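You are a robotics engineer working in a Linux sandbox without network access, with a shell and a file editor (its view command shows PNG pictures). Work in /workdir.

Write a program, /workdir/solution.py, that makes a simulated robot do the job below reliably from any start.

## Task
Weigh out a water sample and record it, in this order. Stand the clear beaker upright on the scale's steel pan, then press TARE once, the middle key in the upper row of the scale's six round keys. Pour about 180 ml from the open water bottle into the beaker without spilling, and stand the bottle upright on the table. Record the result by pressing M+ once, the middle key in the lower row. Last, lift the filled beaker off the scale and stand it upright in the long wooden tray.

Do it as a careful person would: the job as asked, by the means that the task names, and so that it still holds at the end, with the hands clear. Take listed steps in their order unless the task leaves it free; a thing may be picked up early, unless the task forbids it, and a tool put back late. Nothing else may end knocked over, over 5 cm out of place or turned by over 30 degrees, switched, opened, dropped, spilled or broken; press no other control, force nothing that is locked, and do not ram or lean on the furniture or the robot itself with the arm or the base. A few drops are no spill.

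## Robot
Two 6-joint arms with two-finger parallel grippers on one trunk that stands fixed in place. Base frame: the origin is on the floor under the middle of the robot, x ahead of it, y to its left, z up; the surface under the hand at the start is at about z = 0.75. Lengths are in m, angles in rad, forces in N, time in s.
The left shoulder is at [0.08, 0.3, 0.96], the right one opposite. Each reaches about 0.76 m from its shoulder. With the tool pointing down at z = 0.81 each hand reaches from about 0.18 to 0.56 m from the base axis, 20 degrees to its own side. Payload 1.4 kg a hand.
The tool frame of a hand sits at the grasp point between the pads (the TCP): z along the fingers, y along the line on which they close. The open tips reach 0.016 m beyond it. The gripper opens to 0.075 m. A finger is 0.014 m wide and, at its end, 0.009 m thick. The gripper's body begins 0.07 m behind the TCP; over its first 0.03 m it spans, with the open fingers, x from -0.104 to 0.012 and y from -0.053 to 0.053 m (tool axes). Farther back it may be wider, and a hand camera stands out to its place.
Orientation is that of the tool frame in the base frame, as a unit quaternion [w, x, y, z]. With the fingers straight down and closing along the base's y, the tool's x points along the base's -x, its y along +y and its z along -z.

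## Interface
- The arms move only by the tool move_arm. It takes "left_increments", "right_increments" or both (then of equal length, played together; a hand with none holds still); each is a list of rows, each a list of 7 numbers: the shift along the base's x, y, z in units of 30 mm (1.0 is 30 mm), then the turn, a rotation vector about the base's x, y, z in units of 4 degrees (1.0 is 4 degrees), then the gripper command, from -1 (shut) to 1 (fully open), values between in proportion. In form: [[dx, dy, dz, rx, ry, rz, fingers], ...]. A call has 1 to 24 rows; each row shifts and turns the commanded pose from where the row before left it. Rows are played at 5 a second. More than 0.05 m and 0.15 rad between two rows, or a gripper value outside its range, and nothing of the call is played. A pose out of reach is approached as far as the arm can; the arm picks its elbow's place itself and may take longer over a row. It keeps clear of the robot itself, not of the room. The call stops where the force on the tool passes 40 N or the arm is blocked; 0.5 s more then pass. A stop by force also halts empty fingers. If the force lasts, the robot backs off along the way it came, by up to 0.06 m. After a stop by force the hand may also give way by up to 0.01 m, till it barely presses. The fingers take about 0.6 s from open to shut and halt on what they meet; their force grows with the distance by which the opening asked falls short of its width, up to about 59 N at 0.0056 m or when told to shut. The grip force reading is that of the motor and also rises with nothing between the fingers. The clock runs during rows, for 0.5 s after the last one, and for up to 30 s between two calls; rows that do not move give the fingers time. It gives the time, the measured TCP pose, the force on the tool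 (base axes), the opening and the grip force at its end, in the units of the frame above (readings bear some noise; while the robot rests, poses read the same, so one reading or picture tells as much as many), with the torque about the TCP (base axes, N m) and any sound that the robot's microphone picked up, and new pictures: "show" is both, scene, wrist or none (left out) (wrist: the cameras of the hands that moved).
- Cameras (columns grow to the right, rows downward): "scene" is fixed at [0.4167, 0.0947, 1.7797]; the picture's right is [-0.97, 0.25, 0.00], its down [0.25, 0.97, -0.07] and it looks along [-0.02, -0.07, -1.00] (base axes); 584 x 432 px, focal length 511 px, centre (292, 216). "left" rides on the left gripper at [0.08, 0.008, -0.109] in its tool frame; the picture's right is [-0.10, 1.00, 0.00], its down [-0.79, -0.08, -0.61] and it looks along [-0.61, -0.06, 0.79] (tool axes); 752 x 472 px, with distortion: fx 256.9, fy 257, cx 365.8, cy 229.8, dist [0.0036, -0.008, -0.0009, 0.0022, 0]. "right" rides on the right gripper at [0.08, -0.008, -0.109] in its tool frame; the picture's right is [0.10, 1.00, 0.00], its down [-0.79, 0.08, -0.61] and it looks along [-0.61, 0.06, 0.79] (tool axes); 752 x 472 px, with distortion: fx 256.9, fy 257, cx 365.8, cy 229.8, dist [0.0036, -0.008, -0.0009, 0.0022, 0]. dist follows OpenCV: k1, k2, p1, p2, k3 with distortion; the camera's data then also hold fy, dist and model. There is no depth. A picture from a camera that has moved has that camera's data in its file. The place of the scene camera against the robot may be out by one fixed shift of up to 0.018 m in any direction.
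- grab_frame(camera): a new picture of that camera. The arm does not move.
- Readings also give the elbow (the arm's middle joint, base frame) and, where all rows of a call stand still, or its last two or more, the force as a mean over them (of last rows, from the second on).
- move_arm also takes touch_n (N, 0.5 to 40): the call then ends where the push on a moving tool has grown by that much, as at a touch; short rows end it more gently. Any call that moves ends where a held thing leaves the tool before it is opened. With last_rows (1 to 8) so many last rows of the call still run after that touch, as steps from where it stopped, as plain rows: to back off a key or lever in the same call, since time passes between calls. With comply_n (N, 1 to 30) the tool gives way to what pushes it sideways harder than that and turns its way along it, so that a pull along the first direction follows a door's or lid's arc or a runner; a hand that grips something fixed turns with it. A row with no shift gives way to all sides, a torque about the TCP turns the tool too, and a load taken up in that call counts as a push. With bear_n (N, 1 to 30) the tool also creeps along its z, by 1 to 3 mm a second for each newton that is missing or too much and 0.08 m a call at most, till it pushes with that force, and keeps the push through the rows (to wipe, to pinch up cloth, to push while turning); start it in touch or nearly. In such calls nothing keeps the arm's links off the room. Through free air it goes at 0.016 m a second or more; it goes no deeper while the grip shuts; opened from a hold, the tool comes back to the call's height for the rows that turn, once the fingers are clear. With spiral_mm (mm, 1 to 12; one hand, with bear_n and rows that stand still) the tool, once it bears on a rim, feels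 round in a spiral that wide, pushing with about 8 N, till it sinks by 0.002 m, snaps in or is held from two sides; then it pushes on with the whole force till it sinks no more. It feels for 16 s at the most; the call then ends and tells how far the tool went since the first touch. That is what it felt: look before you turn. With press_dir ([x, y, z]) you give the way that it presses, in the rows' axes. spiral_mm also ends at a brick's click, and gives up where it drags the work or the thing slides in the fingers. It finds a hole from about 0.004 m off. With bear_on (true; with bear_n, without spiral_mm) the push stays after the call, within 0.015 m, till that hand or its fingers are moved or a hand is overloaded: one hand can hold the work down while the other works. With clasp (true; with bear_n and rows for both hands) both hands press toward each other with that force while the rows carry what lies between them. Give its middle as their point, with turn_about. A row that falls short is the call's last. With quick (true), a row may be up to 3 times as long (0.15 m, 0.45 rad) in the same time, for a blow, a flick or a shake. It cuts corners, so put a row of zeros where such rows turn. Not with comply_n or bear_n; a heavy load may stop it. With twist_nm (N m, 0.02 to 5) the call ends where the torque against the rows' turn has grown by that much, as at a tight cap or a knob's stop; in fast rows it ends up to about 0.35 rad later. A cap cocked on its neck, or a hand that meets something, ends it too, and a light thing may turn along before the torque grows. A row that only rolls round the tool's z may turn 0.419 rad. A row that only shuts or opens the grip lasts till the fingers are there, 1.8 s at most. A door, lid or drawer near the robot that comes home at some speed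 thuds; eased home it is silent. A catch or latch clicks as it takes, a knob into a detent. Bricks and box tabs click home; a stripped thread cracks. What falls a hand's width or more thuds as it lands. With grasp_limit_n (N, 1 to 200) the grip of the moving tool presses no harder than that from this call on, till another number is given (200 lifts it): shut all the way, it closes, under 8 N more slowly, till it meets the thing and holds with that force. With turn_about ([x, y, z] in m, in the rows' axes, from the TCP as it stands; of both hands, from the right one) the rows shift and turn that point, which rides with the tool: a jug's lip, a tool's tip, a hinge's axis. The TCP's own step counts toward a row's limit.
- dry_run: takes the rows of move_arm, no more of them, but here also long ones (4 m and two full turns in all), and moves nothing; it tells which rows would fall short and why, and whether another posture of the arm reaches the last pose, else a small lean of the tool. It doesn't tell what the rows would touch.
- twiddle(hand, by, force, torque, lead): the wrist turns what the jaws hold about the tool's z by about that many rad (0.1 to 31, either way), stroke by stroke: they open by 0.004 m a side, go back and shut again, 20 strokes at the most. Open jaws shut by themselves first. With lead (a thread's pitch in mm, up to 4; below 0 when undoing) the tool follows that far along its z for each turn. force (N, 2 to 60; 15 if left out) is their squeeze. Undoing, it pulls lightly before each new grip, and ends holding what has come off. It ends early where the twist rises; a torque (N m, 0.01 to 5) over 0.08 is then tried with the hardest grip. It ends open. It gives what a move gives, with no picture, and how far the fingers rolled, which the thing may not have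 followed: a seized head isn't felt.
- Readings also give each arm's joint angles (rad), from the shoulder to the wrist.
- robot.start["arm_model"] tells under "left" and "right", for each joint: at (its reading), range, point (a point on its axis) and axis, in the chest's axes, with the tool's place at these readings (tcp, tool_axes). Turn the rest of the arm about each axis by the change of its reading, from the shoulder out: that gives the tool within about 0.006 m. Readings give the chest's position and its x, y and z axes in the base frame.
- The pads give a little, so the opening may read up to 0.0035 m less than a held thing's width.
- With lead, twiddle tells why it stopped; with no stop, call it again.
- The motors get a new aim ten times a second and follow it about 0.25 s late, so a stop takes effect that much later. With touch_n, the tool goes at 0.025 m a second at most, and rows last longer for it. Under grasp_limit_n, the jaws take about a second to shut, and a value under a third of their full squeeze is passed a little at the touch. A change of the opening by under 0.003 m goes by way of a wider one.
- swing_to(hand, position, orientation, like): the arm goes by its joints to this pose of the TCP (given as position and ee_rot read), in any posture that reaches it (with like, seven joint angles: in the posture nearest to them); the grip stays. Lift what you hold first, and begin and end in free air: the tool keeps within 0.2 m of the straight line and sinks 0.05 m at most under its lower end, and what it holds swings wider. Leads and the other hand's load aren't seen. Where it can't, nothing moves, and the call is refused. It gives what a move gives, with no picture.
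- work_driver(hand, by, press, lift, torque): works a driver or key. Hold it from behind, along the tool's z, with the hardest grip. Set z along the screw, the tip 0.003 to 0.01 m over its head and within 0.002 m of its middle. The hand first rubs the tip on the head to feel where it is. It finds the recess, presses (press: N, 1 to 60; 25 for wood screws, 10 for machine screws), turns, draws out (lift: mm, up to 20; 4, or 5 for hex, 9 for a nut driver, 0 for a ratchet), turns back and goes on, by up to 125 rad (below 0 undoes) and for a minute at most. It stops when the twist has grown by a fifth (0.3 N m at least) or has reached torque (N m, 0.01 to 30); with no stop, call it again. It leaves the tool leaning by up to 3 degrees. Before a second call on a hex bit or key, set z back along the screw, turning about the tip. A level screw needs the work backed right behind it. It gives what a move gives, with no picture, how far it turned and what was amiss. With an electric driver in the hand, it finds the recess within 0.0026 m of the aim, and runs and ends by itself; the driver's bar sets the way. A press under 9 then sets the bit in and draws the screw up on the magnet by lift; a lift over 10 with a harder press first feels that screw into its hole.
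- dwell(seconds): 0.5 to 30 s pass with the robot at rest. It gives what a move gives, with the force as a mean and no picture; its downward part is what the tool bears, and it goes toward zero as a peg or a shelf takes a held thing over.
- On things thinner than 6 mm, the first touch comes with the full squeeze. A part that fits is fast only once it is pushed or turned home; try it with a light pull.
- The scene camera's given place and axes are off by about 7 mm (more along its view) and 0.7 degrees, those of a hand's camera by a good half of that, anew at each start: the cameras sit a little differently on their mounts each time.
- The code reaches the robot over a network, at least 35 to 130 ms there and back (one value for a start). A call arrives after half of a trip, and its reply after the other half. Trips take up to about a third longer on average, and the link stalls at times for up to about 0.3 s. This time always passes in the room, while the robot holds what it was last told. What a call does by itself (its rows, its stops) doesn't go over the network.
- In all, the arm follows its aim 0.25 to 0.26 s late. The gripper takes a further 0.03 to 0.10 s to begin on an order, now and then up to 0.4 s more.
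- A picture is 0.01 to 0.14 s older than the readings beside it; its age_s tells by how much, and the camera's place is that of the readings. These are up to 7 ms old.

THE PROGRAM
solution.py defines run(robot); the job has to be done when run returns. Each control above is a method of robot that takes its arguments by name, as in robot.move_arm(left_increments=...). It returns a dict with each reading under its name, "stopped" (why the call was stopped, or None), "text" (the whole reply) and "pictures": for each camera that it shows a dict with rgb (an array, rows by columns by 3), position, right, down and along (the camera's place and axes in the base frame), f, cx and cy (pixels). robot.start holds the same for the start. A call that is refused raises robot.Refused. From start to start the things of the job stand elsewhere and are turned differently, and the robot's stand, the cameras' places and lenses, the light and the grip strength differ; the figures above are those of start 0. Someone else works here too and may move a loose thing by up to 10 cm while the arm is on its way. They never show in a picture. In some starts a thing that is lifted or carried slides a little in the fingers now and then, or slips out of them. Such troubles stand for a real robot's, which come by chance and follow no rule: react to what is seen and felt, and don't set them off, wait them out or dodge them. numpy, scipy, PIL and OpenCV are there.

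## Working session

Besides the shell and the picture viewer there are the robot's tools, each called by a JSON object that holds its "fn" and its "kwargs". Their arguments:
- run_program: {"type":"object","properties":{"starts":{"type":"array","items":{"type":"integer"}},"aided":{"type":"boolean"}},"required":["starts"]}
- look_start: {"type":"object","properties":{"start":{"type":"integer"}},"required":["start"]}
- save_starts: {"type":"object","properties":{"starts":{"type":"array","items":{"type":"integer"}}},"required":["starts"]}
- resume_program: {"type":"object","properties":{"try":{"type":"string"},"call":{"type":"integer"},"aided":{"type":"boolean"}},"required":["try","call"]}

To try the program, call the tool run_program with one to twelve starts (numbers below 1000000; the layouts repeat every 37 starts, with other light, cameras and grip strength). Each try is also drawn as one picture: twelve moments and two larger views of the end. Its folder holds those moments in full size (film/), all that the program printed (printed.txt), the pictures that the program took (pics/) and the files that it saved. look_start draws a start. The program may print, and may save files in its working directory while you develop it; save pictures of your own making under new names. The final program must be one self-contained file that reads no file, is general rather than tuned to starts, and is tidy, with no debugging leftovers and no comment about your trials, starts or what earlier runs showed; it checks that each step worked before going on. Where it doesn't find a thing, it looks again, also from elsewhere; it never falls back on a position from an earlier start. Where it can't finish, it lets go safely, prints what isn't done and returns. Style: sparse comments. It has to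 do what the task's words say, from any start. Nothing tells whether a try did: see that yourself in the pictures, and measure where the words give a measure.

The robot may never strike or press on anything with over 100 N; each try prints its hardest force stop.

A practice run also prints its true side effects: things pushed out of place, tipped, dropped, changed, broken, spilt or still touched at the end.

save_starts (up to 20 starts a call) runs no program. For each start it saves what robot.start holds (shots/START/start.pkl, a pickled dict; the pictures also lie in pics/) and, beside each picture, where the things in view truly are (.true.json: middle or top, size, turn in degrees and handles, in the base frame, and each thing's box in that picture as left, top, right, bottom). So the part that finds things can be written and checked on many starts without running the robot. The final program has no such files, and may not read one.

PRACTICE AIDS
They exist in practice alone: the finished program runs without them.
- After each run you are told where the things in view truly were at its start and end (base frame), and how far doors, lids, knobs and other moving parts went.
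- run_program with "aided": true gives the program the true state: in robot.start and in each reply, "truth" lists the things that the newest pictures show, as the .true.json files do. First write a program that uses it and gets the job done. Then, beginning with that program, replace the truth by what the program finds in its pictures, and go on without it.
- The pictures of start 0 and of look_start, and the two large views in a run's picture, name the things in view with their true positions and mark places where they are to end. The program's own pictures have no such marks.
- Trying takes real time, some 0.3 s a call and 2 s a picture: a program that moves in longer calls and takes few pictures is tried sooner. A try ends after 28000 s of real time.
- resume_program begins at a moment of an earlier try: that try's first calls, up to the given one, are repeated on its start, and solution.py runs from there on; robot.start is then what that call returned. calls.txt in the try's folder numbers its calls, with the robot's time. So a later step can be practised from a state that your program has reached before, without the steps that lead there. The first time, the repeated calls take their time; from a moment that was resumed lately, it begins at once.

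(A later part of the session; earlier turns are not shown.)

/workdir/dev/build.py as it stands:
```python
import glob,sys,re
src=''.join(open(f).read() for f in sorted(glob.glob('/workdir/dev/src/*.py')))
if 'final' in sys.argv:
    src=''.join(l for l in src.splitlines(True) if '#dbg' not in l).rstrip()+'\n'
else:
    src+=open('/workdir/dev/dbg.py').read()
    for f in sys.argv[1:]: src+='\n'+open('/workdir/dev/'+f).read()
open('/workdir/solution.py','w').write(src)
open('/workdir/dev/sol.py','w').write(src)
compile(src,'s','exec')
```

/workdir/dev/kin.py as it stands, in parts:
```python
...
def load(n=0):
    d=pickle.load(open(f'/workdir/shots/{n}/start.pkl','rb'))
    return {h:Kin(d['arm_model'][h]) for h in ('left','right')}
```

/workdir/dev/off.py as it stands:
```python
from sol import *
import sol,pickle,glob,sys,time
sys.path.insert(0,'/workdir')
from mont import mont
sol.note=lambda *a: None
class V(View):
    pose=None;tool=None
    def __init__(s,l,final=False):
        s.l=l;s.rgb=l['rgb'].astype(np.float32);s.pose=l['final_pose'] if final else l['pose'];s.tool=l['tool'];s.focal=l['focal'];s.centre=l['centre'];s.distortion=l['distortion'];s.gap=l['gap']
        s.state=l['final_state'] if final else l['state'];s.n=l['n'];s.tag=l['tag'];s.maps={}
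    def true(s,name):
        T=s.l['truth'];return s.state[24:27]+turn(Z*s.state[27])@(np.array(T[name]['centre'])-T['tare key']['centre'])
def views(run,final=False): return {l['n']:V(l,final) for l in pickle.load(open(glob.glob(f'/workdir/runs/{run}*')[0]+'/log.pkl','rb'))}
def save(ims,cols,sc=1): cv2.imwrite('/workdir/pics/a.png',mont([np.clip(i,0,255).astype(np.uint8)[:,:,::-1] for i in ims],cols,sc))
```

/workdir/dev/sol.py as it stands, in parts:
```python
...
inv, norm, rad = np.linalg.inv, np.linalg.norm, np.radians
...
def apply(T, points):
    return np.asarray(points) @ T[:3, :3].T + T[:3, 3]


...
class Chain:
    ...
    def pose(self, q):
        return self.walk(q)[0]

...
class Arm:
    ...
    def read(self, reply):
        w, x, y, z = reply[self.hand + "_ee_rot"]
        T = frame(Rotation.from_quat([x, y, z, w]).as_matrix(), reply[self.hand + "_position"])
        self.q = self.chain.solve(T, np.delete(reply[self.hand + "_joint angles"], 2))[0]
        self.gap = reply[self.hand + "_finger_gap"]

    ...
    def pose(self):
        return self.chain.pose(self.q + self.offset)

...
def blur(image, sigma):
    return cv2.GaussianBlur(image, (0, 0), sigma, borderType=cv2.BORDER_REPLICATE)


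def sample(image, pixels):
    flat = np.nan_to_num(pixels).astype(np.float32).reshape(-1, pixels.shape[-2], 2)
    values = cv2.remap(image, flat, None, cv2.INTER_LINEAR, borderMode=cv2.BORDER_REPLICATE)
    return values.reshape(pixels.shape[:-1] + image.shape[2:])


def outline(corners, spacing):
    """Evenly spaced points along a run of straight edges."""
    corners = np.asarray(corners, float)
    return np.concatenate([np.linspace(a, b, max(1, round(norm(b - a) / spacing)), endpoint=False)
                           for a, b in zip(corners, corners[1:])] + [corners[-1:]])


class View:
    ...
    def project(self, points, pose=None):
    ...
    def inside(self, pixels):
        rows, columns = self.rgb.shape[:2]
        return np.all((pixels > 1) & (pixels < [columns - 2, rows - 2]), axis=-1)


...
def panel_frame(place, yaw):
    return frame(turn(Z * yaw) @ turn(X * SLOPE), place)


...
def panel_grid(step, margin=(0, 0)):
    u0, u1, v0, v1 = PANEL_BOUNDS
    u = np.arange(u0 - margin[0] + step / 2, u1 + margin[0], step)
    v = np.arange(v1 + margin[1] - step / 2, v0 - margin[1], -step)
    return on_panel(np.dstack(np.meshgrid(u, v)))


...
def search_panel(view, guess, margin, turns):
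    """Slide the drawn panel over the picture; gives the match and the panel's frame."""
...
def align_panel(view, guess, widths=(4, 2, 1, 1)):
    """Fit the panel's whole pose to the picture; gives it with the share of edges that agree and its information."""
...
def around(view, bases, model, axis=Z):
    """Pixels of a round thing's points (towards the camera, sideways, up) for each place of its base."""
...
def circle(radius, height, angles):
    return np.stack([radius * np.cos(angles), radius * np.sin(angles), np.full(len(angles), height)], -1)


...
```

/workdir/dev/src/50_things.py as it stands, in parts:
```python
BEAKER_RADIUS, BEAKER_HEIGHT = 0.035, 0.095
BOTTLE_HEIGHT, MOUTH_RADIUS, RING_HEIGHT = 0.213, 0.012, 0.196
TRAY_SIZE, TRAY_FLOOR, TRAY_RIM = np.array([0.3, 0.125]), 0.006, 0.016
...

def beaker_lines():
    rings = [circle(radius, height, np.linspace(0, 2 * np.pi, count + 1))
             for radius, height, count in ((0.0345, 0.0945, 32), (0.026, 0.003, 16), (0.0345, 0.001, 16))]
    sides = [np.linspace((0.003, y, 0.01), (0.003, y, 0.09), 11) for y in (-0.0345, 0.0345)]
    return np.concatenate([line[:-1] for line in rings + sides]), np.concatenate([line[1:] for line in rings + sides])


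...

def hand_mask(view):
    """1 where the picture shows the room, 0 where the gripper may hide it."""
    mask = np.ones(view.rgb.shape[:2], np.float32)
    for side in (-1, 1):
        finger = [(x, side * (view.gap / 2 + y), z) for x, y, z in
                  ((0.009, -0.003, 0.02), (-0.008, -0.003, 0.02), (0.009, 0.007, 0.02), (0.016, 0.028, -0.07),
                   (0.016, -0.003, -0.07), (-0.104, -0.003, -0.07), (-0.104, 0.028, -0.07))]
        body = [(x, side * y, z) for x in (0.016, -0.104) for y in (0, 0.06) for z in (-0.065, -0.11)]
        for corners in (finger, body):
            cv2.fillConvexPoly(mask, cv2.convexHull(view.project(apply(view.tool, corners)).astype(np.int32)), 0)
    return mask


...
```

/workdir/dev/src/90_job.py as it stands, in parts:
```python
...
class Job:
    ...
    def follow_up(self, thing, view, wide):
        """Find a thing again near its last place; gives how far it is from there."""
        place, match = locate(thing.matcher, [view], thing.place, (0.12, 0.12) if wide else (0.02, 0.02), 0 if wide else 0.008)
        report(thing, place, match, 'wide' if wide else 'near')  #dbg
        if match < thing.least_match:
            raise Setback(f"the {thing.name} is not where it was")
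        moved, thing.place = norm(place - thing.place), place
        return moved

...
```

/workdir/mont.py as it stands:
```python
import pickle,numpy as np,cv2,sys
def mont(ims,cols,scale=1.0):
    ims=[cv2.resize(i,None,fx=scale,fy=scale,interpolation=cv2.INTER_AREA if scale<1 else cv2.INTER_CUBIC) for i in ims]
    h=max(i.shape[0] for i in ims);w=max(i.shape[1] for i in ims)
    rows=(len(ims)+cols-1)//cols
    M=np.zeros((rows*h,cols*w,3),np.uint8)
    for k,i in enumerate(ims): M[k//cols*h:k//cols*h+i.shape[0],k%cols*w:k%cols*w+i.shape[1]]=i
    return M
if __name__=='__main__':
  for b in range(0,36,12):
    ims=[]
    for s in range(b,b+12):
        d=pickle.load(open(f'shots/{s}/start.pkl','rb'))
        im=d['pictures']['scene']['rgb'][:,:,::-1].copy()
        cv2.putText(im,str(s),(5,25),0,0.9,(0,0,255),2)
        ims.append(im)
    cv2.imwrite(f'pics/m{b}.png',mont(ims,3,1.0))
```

```bash
cd /workdir/runs; for r in 009_start0 009_start33; do echo $r; grep -v '^\[[0-9]* [0-9]*s\]    ' $r/out.txt | cut -c1-170 | head -42; done; echo; sed -n '/bottle stage 0/,/SETBACK/p' 009_start15/out.txt | head -36 | cut -c1-170
```

```text
009_start0
[0 0s] == survey
[6 9s] panel right 0.93 0.61 off [ 0.    0.87 -1.61  0.29 -0.45 -0.01]
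[8 12s] panel right 0.85 0.58 off [ 0.07  3.05  1.26  0.6  -0.28 -0.3 ]
[10 15s] panel right 0.94 0.7 off [ 0.32 -0.9   1.9   0.7   0.36 -0.44]
[12 18s] panel right 0.9 0.52 off [ 0.68 -5.49  2.52  0.06  0.55 -0.03]
[12 18s] == survey left
[14 22s] poor panel 0.56 0.25
[16 25s] poor panel 0.53 0.28
[18 28s] panel left 0.71 0.52 off [10.1   1.94 -8.98  0.11  1.31  0.9 ]
[18 28s] state [ 1.2  -0.68  0.01  0.57 -0.68 -1.05] [0.83 2.15 3.4 ] [-1.08  0.35  0.06  1.92 -0.86 -0.78] [ 0.09 -1.99 -0.03] [645.87  45.46 820.8 ] 0.1591957172108385
[18 28s] FOUND bottle search [392.  16. 750.] match 0.17 error [-1.   4.5  0. ]
[18 28s] FOUND beaker search [511. -61. 750.] match 0.64 error [-2.7  1.2  0. ]
[18 28s] == bottle stage 0
[20 56s] FOUND bottle wide [417.  14. 750.] match 0.24 error [24.  2.  0.]
[20 56s] == bottle stage 1
[22 57s] FOUND bottle wide [ 337. -107.  750.] match 0.2 error [ -56. -119.    0.]
[22 57s] == bottle stage 1
[24 60s] FOUND bottle wide [398.  15. 750.] match 0.46 error [5.5 3.  0. ]
[24 60s] == bottle stage 1
[26 64s] FOUND bottle wide [450.  12. 750.] match 0.24 error [57.  0.  0.]
[26 64s] == bottle stage 1
[28 65s] FOUND bottle wide [426.  14. 750.] match 0.26 error [33.  2.  0.]
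[28 65s] == bottle stage 2
[30 68s] FOUND bottle near [400.  11. 756.] match 0.48 error [ 7.  -0.5  6.5]
[30 68s] SETBACK the bottle has moved
[32 71s] == withdraw
[36 77s] poor panel 0.68 0.3
[38 80s] poor panel 0.64 0.35
[40 82s] panel left 0.94 0.56 off [-0.33  0.27  1.1   0.06  0.24 -0.2 ]
[40 82s] FOUND bottle search [399.  11. 750.] match 0.18 error [5.  0.5 0. ]
[40 82s] == bottle stage 0
[42 89s] FOUND bottle wide [416.  13. 750.] match 0.24 error [22.5  2.5  0. ]
[42 89s] == bottle stage 1
[44 90s] FOUND bottle wide [434.  11. 750.] match 0.21 error [40.  0.  0.]
[44 90s] == bottle stage 2
[46 93s] FOUND bottle near [411.   9. 751.] match 0.25 error [17.  -1.5  1. ]
[46 93s] SETBACK the bottle has moved
[48 96s] == withdraw
[52 103s] poor panel 0.71 0.3
[54 106s] poor panel 0.65 0.36
[56 108s] panel left 0.95 0.56 off [-0.22  0.25  0.63  0.03  0.13 -0.12]
[56 108s] FOUND bottle search [399.  11. 750.] match 0.18 error [4.5 0.8 0. ]
009_start33
[0 0s] == survey
[6 9s] panel right 0.95 0.73 off [ 1.05 -0.56 -0.07  0.33 -0.73 -0.03]
[8 12s] panel right 0.86 0.64 off [ 0.54  2.29  1.53  0.43 -0.25 -0.17]
[10 15s] panel right 0.93 0.74 off [ 0.92 -0.88  2.18  0.57  0.13 -0.35]
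[12 18s] panel right 0.93 0.66 off [ 0.16 -3.35  1.49  0.37  0.1  -0.24]
[12 18s] == survey left
[14 22s] panel left 0.66 0.58 off [28.96  1.33 27.64 -1.52 -1.88  3.87]
[16 25s] panel left 0.95 0.68 off [-5.75 -1.8   1.01  0.15  0.82 -0.22]
[18 28s] panel left 0.93 0.63 off [-0.19  1.1  -1.55  0.14  0.39  0.09]
[18 28s] state [-0.4  -0.32  0.37  1.97 -2.59 -3.93] [ 0.57 -4.17  2.81] [-1.51  0.38  0.03  2.81 -2.62  2.33] [ 0.03 -5.19  0.24] [643.5   46.54 821.03] -0.0783306555733
[18 28s] FOUND bottle search [371. -81. 750.] match 0.19 error [-0.8  2.7  0. ]
[18 28s] FOUND beaker search [713. -53. 750.] match 0.58 error [-1.9 -0.3  0. ]
[18 28s] == bottle stage 0
[20 55s] FOUND bottle wide [381. -89. 750.] match 0.36 error [ 8.7 -5.3  0. ]
[20 55s] == bottle stage 1
[22 58s] FOUND bottle wide [419. -85. 750.] match 0.28 error [46.7 -1.3  0. ]
[22 58s] == bottle stage 1
[24 59s] FOUND bottle wide [414. -83. 750.] match 0.28 error [42.2  0.7  0. ]
[24 59s] == bottle stage 2
[26 62s] FOUND bottle near [390. -87. 752.] match 0.27 error [17.7 -3.3  2. ]
[26 62s] SETBACK the bottle has moved
[28 65s] == withdraw
[32 72s] panel left 0.94 0.63 off [ 0.79  1.91 -1.05  0.33  0.18  0.03]
[34 74s] panel left 0.96 0.69 off [-1.44 -0.53  2.52 -0.01  0.08 -0.11]
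[36 77s] panel left 0.94 0.63 off [ 0.    1.05 -0.52  0.07  0.19  0.05]
[36 77s] FOUND bottle search [376. -87. 750.] match 0.26 error [ 2.8 -2.2  0. ]
[36 77s] == bottle stage 0
[38 82s] FOUND bottle wide [379. -88. 750.] match 0.3 error [ 6.3 -3.2  0. ]
[38 82s] == bottle stage 1
[40 84s] FOUND bottle wide [383. -89. 750.] match 0.26 error [ 9.8 -4.7  0. ]
[40 84s] == bottle stage 2
[42 87s] FOUND bottle near [376. -86. 758.] match 0.51 error [ 2.8 -1.2  7.5]
[42 87s] == bottle stage 3
[45 90s] FOUND bottle near [377. -84. 758.] match 0.57 error [3.8 0.3 8. ]
[45 90s] == bottle in
[51 98s] SETBACK the fingers did not close round the bottle
[53 102s] == withdraw
[57 107s] panel left 0.87 0.44 off [ 1.71 -0.27  0.91  0.25 -0.15 -0.14]
[59 110s] panel left 0.94 0.59 off [-1.24 -0.47  1.92  0.02  0.05 -0.22]
[61 112s] panel left 0.95 0.54 off [-1.28  1.1  -0.51 -0.04  0.27 -0.13]
[61 112s] FOUND bottle search [376. -84. 751.] match 0.26 error [3.3 1.  0. ]
[61 112s] == bottle stage 0

[20 30s] == bottle stage 0
[21 58s]    l 9 at [ 282  116 1015] err [ 3.6 -0.6 -0.2] [-0.3  0.  -0.3] gap 0.0752 F [2.5, -1.8, 1.0]
[22 58s] FOUND bottle wide [440. 106. 750.] match 0.27 error [ 2.2 -0.8  0. ]
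[22 58s] == bottle stage 1
[23 59s]    l 4 at [ 254  106 1001] err [ 2.1 -0.1  1.1] [-0.4  0.1 -0.1] gap 0.0752 F [0.5, -2.7, 1.9]
[24 59s] FOUND bottle wide [443. 106. 750.] match 0.26 error [ 5.2 -0.8  0. ]
[24 59s] == bottle stage 2
[25 62s]    l 9 at [293 106 917] err [-0.2 -0.9 -2.7] [ 0.3  0.3 -0.4] gap 0.0752 F [-1.2, -0.7, 2.8]
[26 62s] FOUND bottle near [441. 108. 754.] match 0.46 error [3.2 1.2 4. ]
[26 62s] == bottle stage 3
[27 65s]    l 11 at [392 107 853] err [ 1.1 -1.2 -1.2] [ 0.2  0.2 -0.1] gap 0.0752 F [-1.9, 0.7, 2.1]
[28 65s] FOUND bottle near [442. 106. 757.] match 0.36 error [ 4.2 -0.8  7. ]
[28 65s] == bottle in
[29 67s]    l 5 at [408 107 846] err [ 1.2  0.5 -0.9] [0.3 0.2 0.2] gap 0.0752 F [-2.0, 1.6, 1.0]
[30 68s]    l 2 at [410 107 849] err [2.9 0.3 2.1] [-0.3 -0.6  0.5] gap 0.0752 F [-0.7, 0.8, 1.8]
[31 70s]    l 7 at [447 105 851] err [ 2.4 -1.3  3.7] [-0.6 -1.   0.2] gap 0.0752 F [-3.1, 0.6, 1.6]
[33 72s]    l 5 at [449 106 852] err [ 3.8 -0.9  4.6] [-0.4 -1.1  0.4] gap 0.0524 F [-2.6, 1.0, 0.6] heard: crack
[33 72s] SETBACK the fingers did not close round the bottle
[43 87s] == bottle stage 0
[44 92s]    l 9 at [ 285  111 1020] err [ 1.7 -1.7  3.9] [-0.4 -0.1 -0.5] gap 0.0752 F [1.3, -2.7, 1.1]
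[45 92s] FOUND bottle wide [441. 105. 751.] match 0.25 error [ 2.7 -1.3  0. ]
[45 92s] == bottle stage 1
[46 94s]    l 4 at [ 253  106 1003] err [0.5 0.6 2.9] [-0.3  0.1 -0.2] gap 0.0752 F [1.4, -2.1, 1.7]
[47 94s] FOUND bottle wide [443. 104. 751.] match 0.25 error [ 5.2 -2.3  0. ]
[47 94s] == bottle stage 2
[48 97s]    l 9 at [294 105 920] err [ 0.5  0.6 -0.7] [ 0.3  0.4 -0.2] gap 0.0752 F [-1.8, -0.5, 2.1]
[49 97s] FOUND bottle near [441. 108. 755.] match 0.42 error [3.2 1.2 4. ]
[49 97s] == bottle stage 3
[50 100s]    l 11 at [392 109 854] err [ 0.2  1.3 -0.6] [ 0.3  0.2 -0.2] gap 0.0752 F [-2.6, 0.9, 2.2]
[51 100s] FOUND bottle near [442. 105. 757.] match 0.37 error [ 3.7 -1.3  6.5]
[51 100s] == bottle in
[52 102s]    l 5 at [406 107 846] err [-0.4  1.6 -0.7] [ 0.2  0.2 -0.1] gap 0.0752 F [-3.1, 0.8, 3.0]
[53 103s]    l 2 at [409 104 850] err [ 2.1 -1.6  2.6] [-0.5 -0.4 -0.2] gap 0.0752 F [-0.5, 0.3, 1.8]
[54 104s]    l 2 at [409 105 848] err [ 2.2 -0.   1. ] [-0.2 -0.4  0. ] gap 0.0752 F [-1.5, 0.0, 1.9]
[55 106s]    l 7 at [447 105 851] err [ 1.7 -0.7  3.6] [-0.5 -0.9 -0.1] gap 0.0752 F [-2.7, 0.9, 1.3]
[57 108s]    l 5 at [447 105 851] err [ 2.1 -0.6  3.9] [-0.4 -1.   0.1] gap 0.0519 F [-2.5, 1.4, 3.1]
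```

```bash
cd /workdir/dev; cat > t44.py <<'EOF'
from off import *
ims=[]
for run,ns in (('009_start0',(20,22,24,30)),('009_start33',(20,22,42,45)),('009_start15',(22,24,26,28))):
    Vs=views(run,True)
    for n in ns:
        v=Vs[n];b=v.true('water bottle')-.106*Z
        c=v.project(b+.11*Z).astype(int);s=int(257*.125/norm(v.pose[:3,3]-b-.1*Z)*1.1)
        k=200/s
        im=cv2.warpAffine(v.rgb,np.array([[-k,0,150+k*c[0]],[0,-k,200+k*c[1]]]),(300,400),flags=cv2.INTER_CUBIC)
        for r,h in((.03,.059),(.03,.106),(.0165,.196),(.028,0)):
            for p in around(v,b[None],circle(r,h,rad(np.arange(-90,91,30))))[0]:
                cv2.circle(im,(int(150-k*(p[0]-c[0])),int(200-k*(p[1]-c[1]))),1,(255,0,0),-1)
        ims.append(im)
save(ims,4,1)
EOF
python t44.py
```

```text
(no output)
```

View /workdir/pics/a.png

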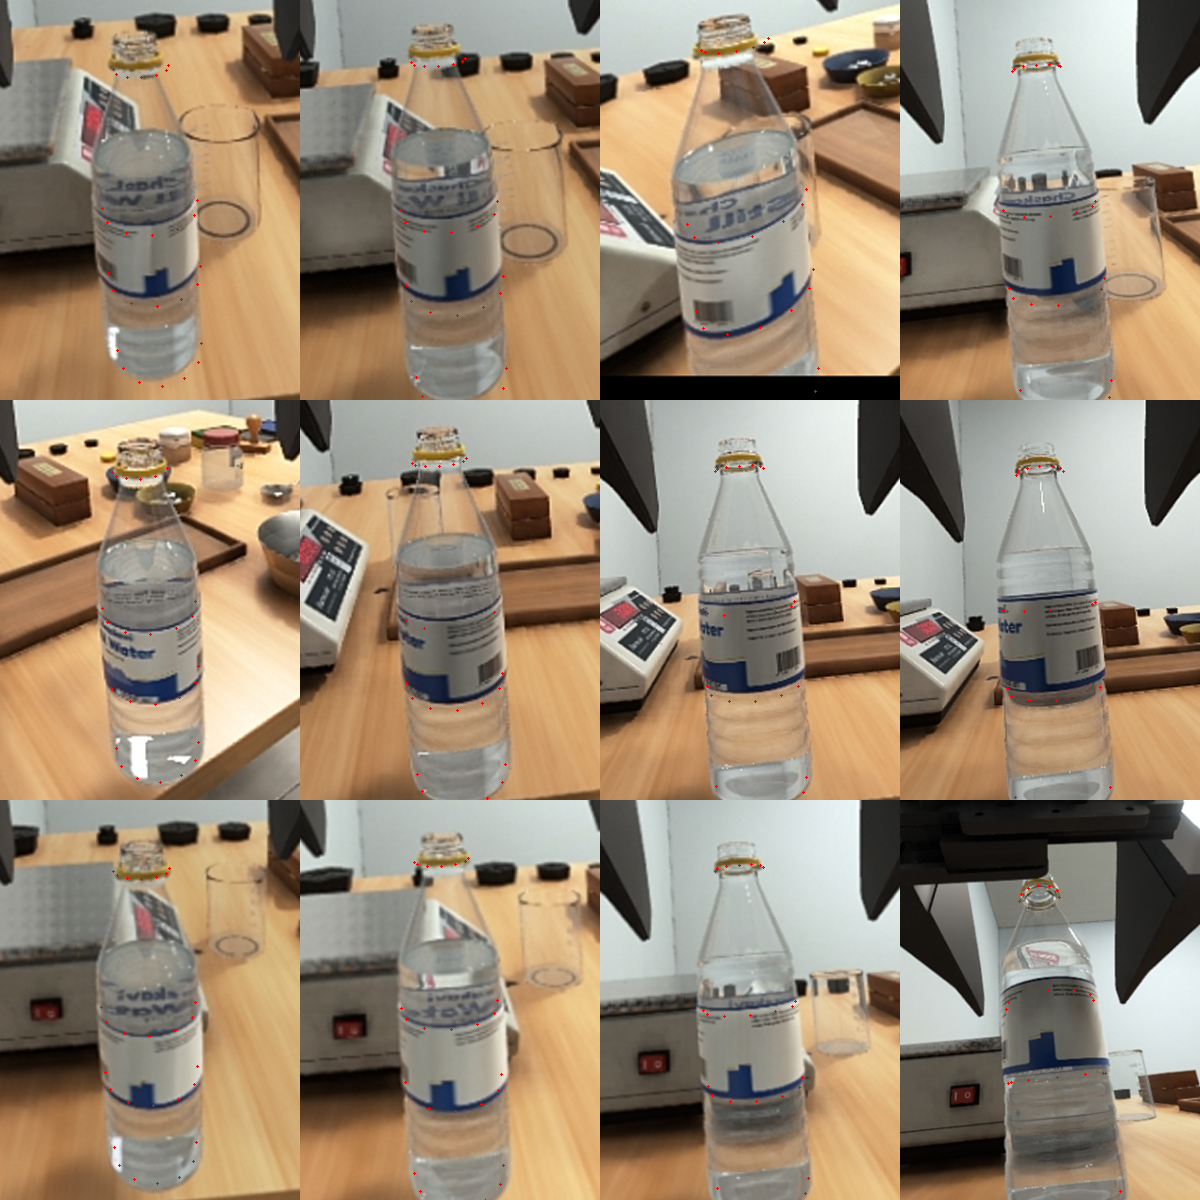

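```bash
cd /workdir/dev; python - <<'EOF'
import pickle,json,glob
L=pickle.load(open('../runs/009_start15/log.pkl','rb'))
l=L[3]
for n in l['fresh'][:30]: print(l['truth'][n])
j=json.load(open('../shots/3/pics/000_left.true.json'));print(list(j));print(j['things'][0]); print({k:v for k,v in j.items() if k!='things'})
EOF
ls ../runs/009_start15/pics | head -8
```

```text
{'name': 'lab beaker', 'centre': [0.706, -0.011, 0.797], 'size': [0.075, 0.071, 0.095], 'yaw': 32.0, 'tilt': 0, 'foot_top_z': [0.75, 0.845]}
{'name': 'weighing surface', 'top': [0.638, 0.227, 0.857], 'size': [0.2, 0.18], 'yaw': 0.0}
{'name': 'tare key', 'centre': [0.7, 0.097, 0.821], 'handles': [[0.7, 0.096, 0.822]], 'moves': 'slides', 'axis': [0.0, 0.63, -0.78], 'now': -0.0, 'shut_open': [0.0, 0.001]}
{'name': 'water bottle', 'centre': [0.435, 0.111, 0.856], 'size': [0.064, 0.064, 0.213], 'yaw': 76.0, 'tilt': 0, 'foot_top_z': [0.75, 0.963]}
{'name': 'work table', 'top': [0.857, -0.15, 0.75], 'size': [0.894, 1.28], 'yaw': 0.0}
{'name': 'memory plus key', 'centre': [0.695, 0.082, 0.809], 'handles': [[0.695, 0.081, 0.81]], 'moves': 'slides', 'axis': [0.0, 0.63, -0.78], 'now': -0.0, 'shut_open': [0.0, 0.001]}
{'name': 'weight tray', 'top': [0.59, -0.16, 0.756], 'size': [0.28, 0.106], 'yaw': 0.0}
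{'name': 'scale power switch', 'centre': [0.52, 0.191, 0.805], 'handles': [[0.518, 0.191, 0.805]], 'moves': 'turns', 'axis': [0.0, 0.0, -1.0], 'pivot': [0.521, 0.191, 0.805], 'now': 12.0, 'shut_open': [-12.0, 12.0]}
{'name': 'pieces key', 'centre': [0.677, 0.082, 0.809], 'handles': [[0.677, 0.081, 0.81]], 'moves': 'slides', 'axis': [0.0, 0.63, -0.78], 'now': -0.0, 'shut_open': [0.0, 0.001]}
{'name': 'zero key', 'centre': [0.682, 0.097, 0.821], 'handles': [[0.682, 0.096, 0.822]], 'moves': 'slides', 'axis': [0.0, 0.63, -0.78], 'now': -0.0, 'shut_open': [0.0, 0.001]}
{'name': 'steel scale pan', 'centre': [0.638, 0.227, 0.851], 'size': [0.214, 0.192, 0.013], 'yaw': 0.0, 'tilt': 0, 'foot_top_z': [0.844, 0.857]}
{'name': 'wooden weight tray', 'centre': [0.59, -0.16, 0.758], 'size': [0.3, 0.125, 0.016], 'yaw': 0.0, 'tilt': 0, 'foot_top_z': [0.75, 0.766]}
{'name': 'cal key', 'centre': [0.713, 0.082, 0.809], 'handles': [[0.713, 0.081, 0.81]], 'moves': 'slides', 'axis': [0.0, 0.63, -0.78], 'now': -0.0, 'shut_open': [0.0, 0.001]}
{'name': 'unit key', 'centre': [0.718, 0.097, 0.821], 'handles': [[0.718, 0.096, 0.822]], 'moves': 'slides', 'axis': [0.0, 0.63, -0.78], 'now': -0.0, 'shut_open': [0.0, 0.001]}
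{'name': 'bench scale', 'centre': [0.638, 0.201, 0.802], 'size': [0.233, 0.289, 0.104], 'yaw': 0.0, 'tilt': 0, 'foot_top_z': [0.75, 0.854]}
{'name': 'steel weighing bowl', 'centre': [0.5, -0.3, 0.774], 'size': [0.136, 0.133, 0.049], 'yaw': 0.0, 'tilt': 0, 'foot_top_z': [0.75, 0.799]}
['time_s', 'things']
{'name': 'lab beaker', 'centre': [0.711, -0.042, 0.797], 'size': [0.075, 0.071, 0.095], 'yaw': -99.0, 'tilt': 0, 'foot_top_z': [0.75, 0.845], 'box': [105, 304, 178, 383]}
{'time_s': 0.0}
000_left.json
000_left.png
000_right.json
000_right.png
000_scene.json
000_scene.png
005_right.json
005_right.png
```

```bash
cd /workdir/dev; cat > t45.py <<'EOF'
from off import *
ims=[]
for run,ns in (('009_start0',(30,)),('009_start33',(42,45)),('009_start15',(26,28))):
    Vs=views(run,True)
    for n in ns:
        v=Vs[n];b=v.true('water bottle')-.106*Z
        y,z=np.meshgrid(np.arange(-.04,.04,.00025),np.arange(.228,-.012,-.00025))
        px=around(v,b[None],np.dstack([0*y,y,z]).reshape(-1,3))[0].reshape(*y.shape,2)
        im=cv2.remap(v.rgb,px.astype(np.float32),None,cv2.INTER_CUBIC)
        for h in range(0,230,10):
            r=int((.228-h/1000)/.00025);cv2.line(im,(0,r),(14,r),(255,0,0),1);cv2.line(im,(305,r),(320,r),(255,0,0),1)
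            if h%20==0: cv2.putText(im,str(h),(2,r-2),0,.35,(255,0,0),1)
        for w in range(-30,31,10):
            for r in range(0,960,40): im[r:r+3,int((w/1000+.04)/.00025)]=(0,200,0)
        ims.append(im);print(v.pose[:3,3]-b)
save(ims,5,1)
EOF
python t45.py
```

```text
[-0.25  0.01  0.16]
[-0.27  0.    0.15]
[-0.24  0.    0.13]
[-0.28  0.01  0.15]
[-0.17  0.01  0.06]
```

View /workdir/pics/a.png

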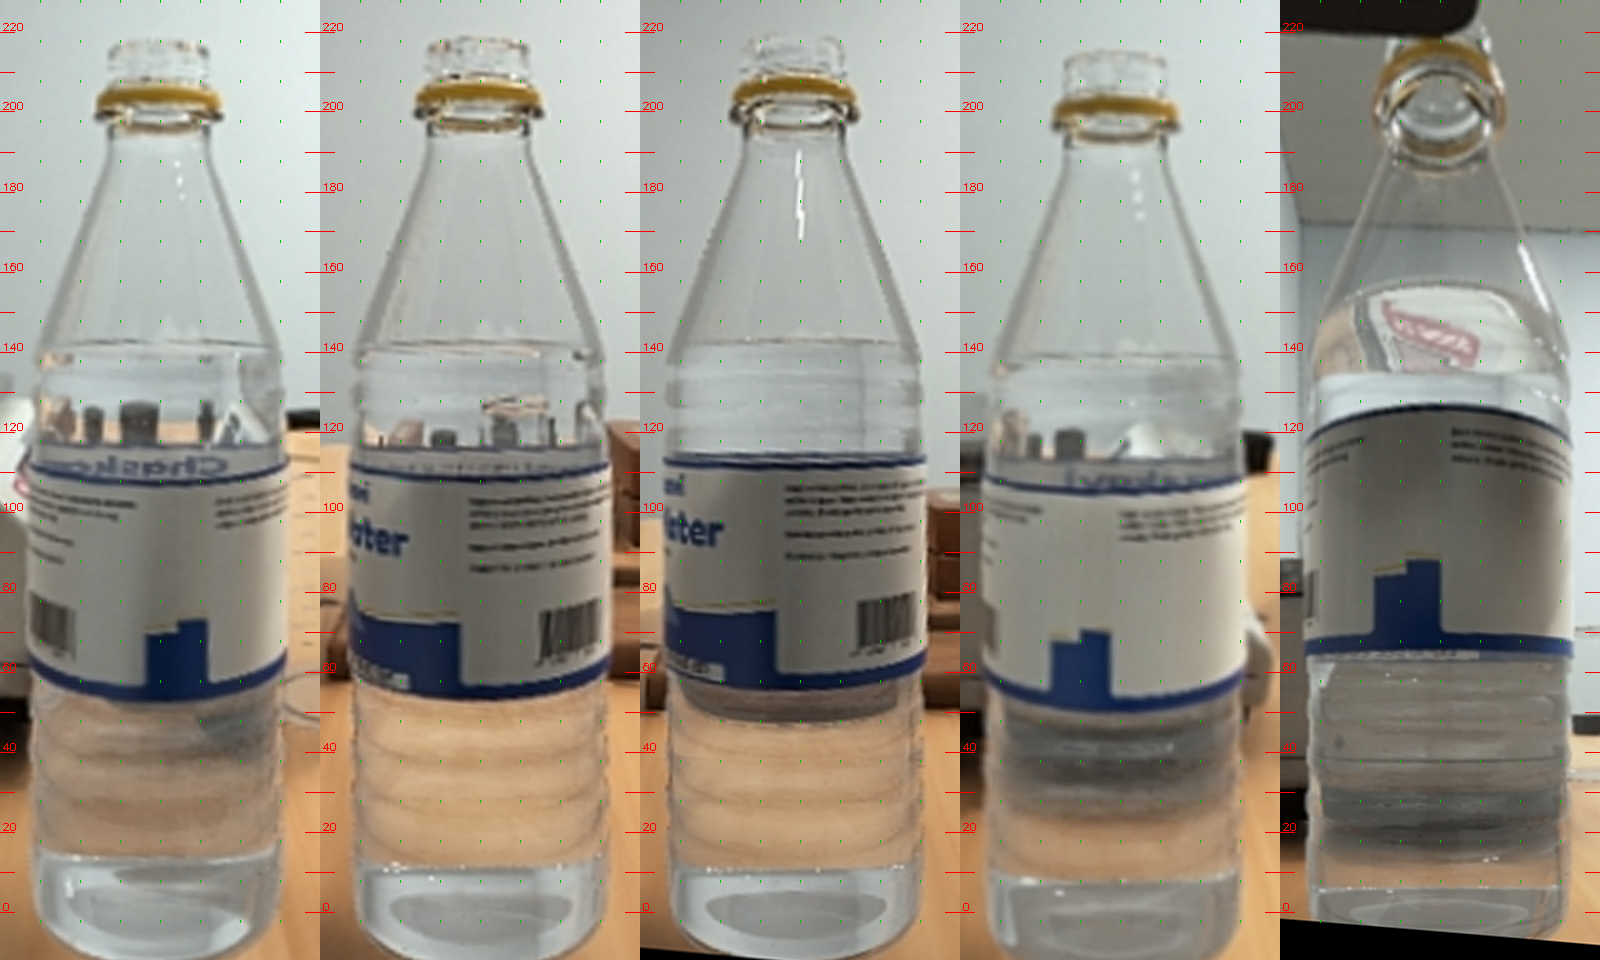

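```bash
cd /workdir/dev; python - <<'EOF'
p='src/50_things.py';s=open(p).read()
a=s.index('def beaker_lines');b=s.index('def hand_mask')
new='''def side_lines(profile, spacing):
    return [outline([(0.003, side * radius, height) for radius, height in profile], spacing) for side in (-1, 1)]


def outline_match(view, width, lines, axis=Z):
    """How well the picture's edges run along these lines of a round thing."""
    down, right = np.gradient(blur(np.sqrt(view.rgb.mean(-1)), 0.7))
    energy = blur(right * right + down * down, 1.0)
    flow = blur(np.dstack([down * down - right * right, -2 * right * down]), 1.0) / (energy + 0.01)[..., None]
    flow = blur(flow * hand_mask(view)[..., None], max(0.5, width))
    starts, ends = np.concatenate([line[:-1] for line in lines]), np.concatenate([line[1:] for line in lines])
    model = np.r_[0.55 * starts + 0.45 * ends, 0.45 * starts + 0.55 * ends]

    def match(bases):
        first, second = np.split(around(view, bases, model, axis), 2, axis=1)
        x, y = np.moveaxis(second - first, -1, 0)
        along = np.dstack([x * x - y * y, 2 * x * y]) / (x * x + y * y + 1e-9)[..., None]
        middle = (first + second) / 2
        return ((sample(flow, middle) * along).sum(-1) * view.inside(middle)).mean(-1)

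    return match


def beaker_match(view, width):
    rings = [circle(radius, height, np.linspace(0, 2 * np.pi, count + 1))
             for radius, height, count in ((0.0345, 0.0945, 32), (0.026, 0.003, 16), (0.0345, 0.001, 16))]
    return outline_match(view, width, rings + side_lines([(0.0345, 0.01), (0.0345, 0.09)], 0.008))


def band(radius, height, beside):
    """Points on the near half of a coloured band, each paired with a point just off it."""
    on = circle(radius, height, np.arcsin(np.linspace(-0.9, 0.9, 9)))
    ends = circle(radius - 0.002, height, rad([-70, 70, -70, 70]))
    return np.r_[on, ends], np.r_[on + beside * Z, ends + np.outer([-1, 1, -1, 1], 0.005 * Y)]


def bottle_match(view, width, axis=Z):
    """How well its outline, the label's blue borders and the yellow neck ring show where a bottle would be."""
    red, green, blue = np.moveaxis(blur(view.rgb, max(0.5, width)), -1, 0)
    blueness = np.maximum((blue - red) / (blue + red + 30), -0.06)
    yellowness = (green - blue) / (green + blue + 30) - np.maximum((red - green) / (red + green + 30), 0)
    parts = [(blueness, 0.2, band(0.032, 0.0605, -0.005)), (blueness, 0.1, band(0.032, 0.1095, -0.005)),
             (yellowness, 0.2, band(RING_RADIUS, RING_HEIGHT, -0.007))]
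    borders = [circle(0.032, height, rad(np.linspace(-70, 70, 8))) for height in (0.0595, 0.1095)]
    edges = outline_match(view, width, borders + side_lines([(0.0315, 0.015), (0.0315, 0.136), (0.0135, 0.186)], 0.012), axis)

    def match(bases):
        total = edges(bases) / 2
        for image, contrast, (on, off) in parts:
            pixels = around(view, bases, np.r_[on, off], axis)
            first, second = np.split(sample(image, pixels), 2, axis=1)
            total += (np.tanh((first - second) / contrast) * view.inside(pixels[:, :len(on)])).mean(-1) / 6
        return total

    return match


def locate(matcher, views, centre, reach):
    """The best place for a thing's base within reach of a centre, and its mean match in these views."""
    def scores(bases, step):
        total = -0.02 * ((bases[:, 2] - centre[2]) / 0.008) ** 2
        for number, view in enumerate(views):
            if (number, step) not in matches:
                matches[number, step] = matcher(view, 0.35 * step * view.focal[0] / norm(view.pose[:3, 3] - centre - 0.05 * Z))
            seen = np.flatnonzero(view.inside(view.project(bases + 0.07 * Z)))
            for first in range(0, len(seen), 4000):
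                total[seen[first:first + 4000]] += matches[number, step](bases[seen[first:first + 4000]]) / len(views)
        return total

    def grid(middle, reach, step):
        spans = [np.arange(-round(r / step), round(r / step) + 1) * step for r in reach]
        return middle + np.stack(np.meshgrid(*spans), -1).reshape(-1, 3)

    matches, found = {}, []
    coarse = 0.006 if max(reach) > 0.15 else 0.004
    bases = grid(centre, (*reach, 0 if max(reach) > 0.15 else 0.008), coarse)
    score = scores(bases, coarse)
    for _ in range(3):
        best = bases[score.argmax()]
        score[norm(bases - best, axis=1) < 0.02] = -1
        for step in (0.002, 0.001, 0.0005):
            near = grid(best, np.array([5, 5, 3]) * step, step)
            fine = scores(near, step)
            best = near[fine.argmax()]
        found.append((best, fine.max()))
    return max(found, key=lambda f: f[1])


'''
s=s[:a]+new+s[b:]
s=s.replace('BOTTLE_HEIGHT, MOUTH_RADIUS, RING_HEIGHT = 0.213, 0.012, 0.196','BOTTLE_HEIGHT, MOUTH_RADIUS, RING_HEIGHT, RING_RADIUS = 0.213, 0.012, 0.199, 0.0158')
open(p,'w').write(s)
p='src/90_job.py';s=open(p).read()
s=s.replace('(0.12, 0.12) if wide else (0.02, 0.02), 0 if wide else 0.008)','(0.12, 0.12) if wide else (0.016, 0.016))')
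open(p,'w').write(s)
EOF
python build.py; cat > t46.py <<'EOF'
from off import *
name=sys.argv[1];m={'bottle':bottle_match,'beaker':beaker_match}[name];tn={'bottle':'water bottle','beaker':'lab beaker'}[name];half={'bottle':.106,'beaker':.047}[name]
rng=np.random.default_rng(0)
for run in sys.argv[2].split(','):
    Vs=views(run,True);print(run)
    lo,hi=[int(x) for x in sys.argv[3].split('-')] if len(sys.argv)>3 else (0,999)
    for n,v in Vs.items():
        if not lo<=n<=hi or tn not in v.l['fresh'] or 'tare key' not in v.l['truth']: continue
        b=v.true(tn)-half*Z
        if not v.inside(v.project(b+.06*Z)): continue
        t=time.time();p,s=locate(m,[v],b+[*rng.uniform(-.04,.04,2),0],(.12,.12));t=time.time()-t
        # clutter: the same search with the true place barred
        def barred(view,w):
            f=m(view,w);r=b-view.pose[:3,3];r[2]=0;r/=norm(r)
            return lambda B:np.where(norm((B-b-np.outer((B-b)@r,r)*.6)[:,:2],axis=1)<.03,-1,f(B))
        c=locate(barred,[v],b,(.12,.12))[1]
        print(n,v.l['hand'][0],f'{v.tag:16s}','d',round(norm(v.pose[:2,3]-b[:2]),2),'err',((p-b)*1000).round(1),'match',round(s,2),'clutter',round(c,2),round(t,1),'s')
EOF
python t46.py bottle 009_start0,009_start33,009_start15 0-46
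```

```text
009_start0
4 r survey           d 0.32 err [-1.5  7.1 -2. ] match 0.68 clutter 0.17 1.3 s
6 r survey           d 0.32 err [-3.7  5.3 -2. ] match 0.64 clutter 0.2 1.1 s
8 r survey           d 0.19 err [-0.4  5.  -2. ] match 0.67 clutter 0.28 1.1 s
12 r survey           d 0.38 err [ 0.   4.9 -2.5] match 0.7 clutter 0.2 1.3 s
18 l survey left      d 0.14 err [-2.   2.3  2.5] match 0.49 clutter 0.21 0.9 s
20 l bottle stage 0   d 0.29 err [ 9.8  2.7 -0.5] match 0.57 clutter 0.2 1.2 s
22 l bottle stage 1   d 0.3 err [10.6  2.7  2. ] match 0.59 clutter 0.22 1.4 s
24 l bottle stage 1   d 0.3 err [ 7.9  1.6 -3.5] match 0.66 clutter 0.21 1.4 s
26 l bottle stage 1   d 0.32 err [11.6  2.3  2.5] match 0.6 clutter 0.23 1.1 s
28 l bottle stage 1   d 0.27 err [10.   3.8  0.5] match 0.63 clutter 0.2 1.2 s
30 l bottle stage 2   d 0.26 err [5.3 0.4 3.5] match 0.71 clutter 0.23 1.2 s
40 l withdraw         d 0.13 err [-1.9  1.8  2. ] match 0.44 clutter 0.21 1.0 s
42 l bottle stage 0   d 0.28 err [9.2 3.2 0. ] match 0.61 clutter 0.23 1.3 s
44 l bottle stage 1   d 0.3 err [11.3  1.5  2.5] match 0.58 clutter 0.24 1.0 s
46 l bottle stage 2   d 0.25 err [7.3 2.5 3. ] match 0.72 clutter 0.22 1.0 s
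009_start33
4 r survey           d 0.22 err [-1.9  6.1 -3.5] match 0.69 clutter 0.14 1.0 s
6 r survey           d 0.23 err [-2.7  1.7 -2. ] match 0.54 clutter 0.11 0.8 s
12 r survey           d 0.28 err [-2.   3.8 -2.5] match 0.68 clutter 0.18 1.1 s
18 l survey left      d 0.18 err [ 0.4 -1.3 -1. ] match 0.6 clutter 0.21 1.0 s
20 l bottle stage 0   d 0.29 err [ 2.7 -1.9 -1. ] match 0.57 clutter 0.19 1.2 s
22 l bottle stage 1   d 0.31 err [ 6.2 -0.3  1.5] match 0.59 clutter 0.27 1.2 s
24 l bottle stage 1   d 0.27 err [6.5 2.  1.5] match 0.59 clutter 0.25 1.3 s
26 l bottle stage 2   d 0.23 err [3.8 1.2 3.5] match 0.7 clutter 0.21 1.2 s
36 l withdraw         d 0.18 err [ 0.2 -1.1 -0.5] match 0.59 clutter 0.21 1.1 s
38 l bottle stage 0   d 0.29 err [ 4.7 -0.9 -0.5] match 0.58 clutter 0.21 1.2 s
40 l bottle stage 1   d 0.31 err [ 6.  -1.9  0. ] match 0.58 clutter 0.17 1.3 s
42 l bottle stage 2   d 0.27 err [3.6 0.2 4. ] match 0.68 clutter 0.25 1.0 s
45 l bottle stage 3   d 0.24 err [3.4 1.5 4. ] match 0.68 clutter 0.3 1.0 s
009_start15
4 r survey           d 0.42 err [-2.5  9.7  0. ] match 0.52 clutter 0.26 1.4 s
6 r survey           d 0.31 err [-0.5  6.2 -0.5] match 0.65 clutter 0.17 1.0 s
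8 r survey           d 0.36 err [-3.6  6.9 -0.5] match 0.61 clutter 0.18 1.1 s
10 r survey           d 0.23 err [-2.7  5.4 -0.5] match 0.63 clutter 0.15 1.2 s
14 r survey           d 0.42 err [-1.1  5.3 -1. ] match 0.64 clutter 0.27 1.2 s
22 l bottle stage 0   d 0.29 err [ 2.5 -0.6 -2.5] match 0.6 clutter 0.13 1.5 s
24 l bottle stage 1   d 0.32 err [ 3.7 -1.1 -2. ] match 0.61 clutter 0.21 1.2 s
26 l bottle stage 2   d 0.28 err [3.8 1.7 0.5] match 0.7 clutter 0.16 1.4 s
28 l bottle stage 3   d 0.17 err [2.2 0.9 5. ] match 0.63 clutter 0.23 1.4 s
32 l bottle in        d 0.12 err [0.5 0.5 6. ] match 0.41 clutter 0.18 1.2 s
45 l bottle stage 0   d 0.28 err [ 3.1 -0.9 -2.5] match 0.53 clutter 0.21 1.4 s
```

```bash
cd /workdir/dev; cat > t47.py <<'EOF'
from off import *
ims=[]
for run,ns in (('009_start0',(14,16,18,6)),('009_start33',(14,16,18,57)),('009_start15',(16,18,20,8))):
    Vs=views(run,True)
    for n in ns:
        v=Vs[n];P=panel_frame(v.state[24:27],v.state[27])
        m,T=search_panel(v,P,(20,16),(0,));T,a,_=align_panel(v,T)
        im=sample(v.rgb,v.project(apply(T,panel_grid(.6,(8,8))))).copy()
        cv2.putText(im,f'{run[4:]} {n} m{m:.2f} a{a:.2f}',(3,12),0,.45,(255,255,0),1);ims.append(im)
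save(ims,4,1)
EOF
python t47.py
```

```text
(no output)
```

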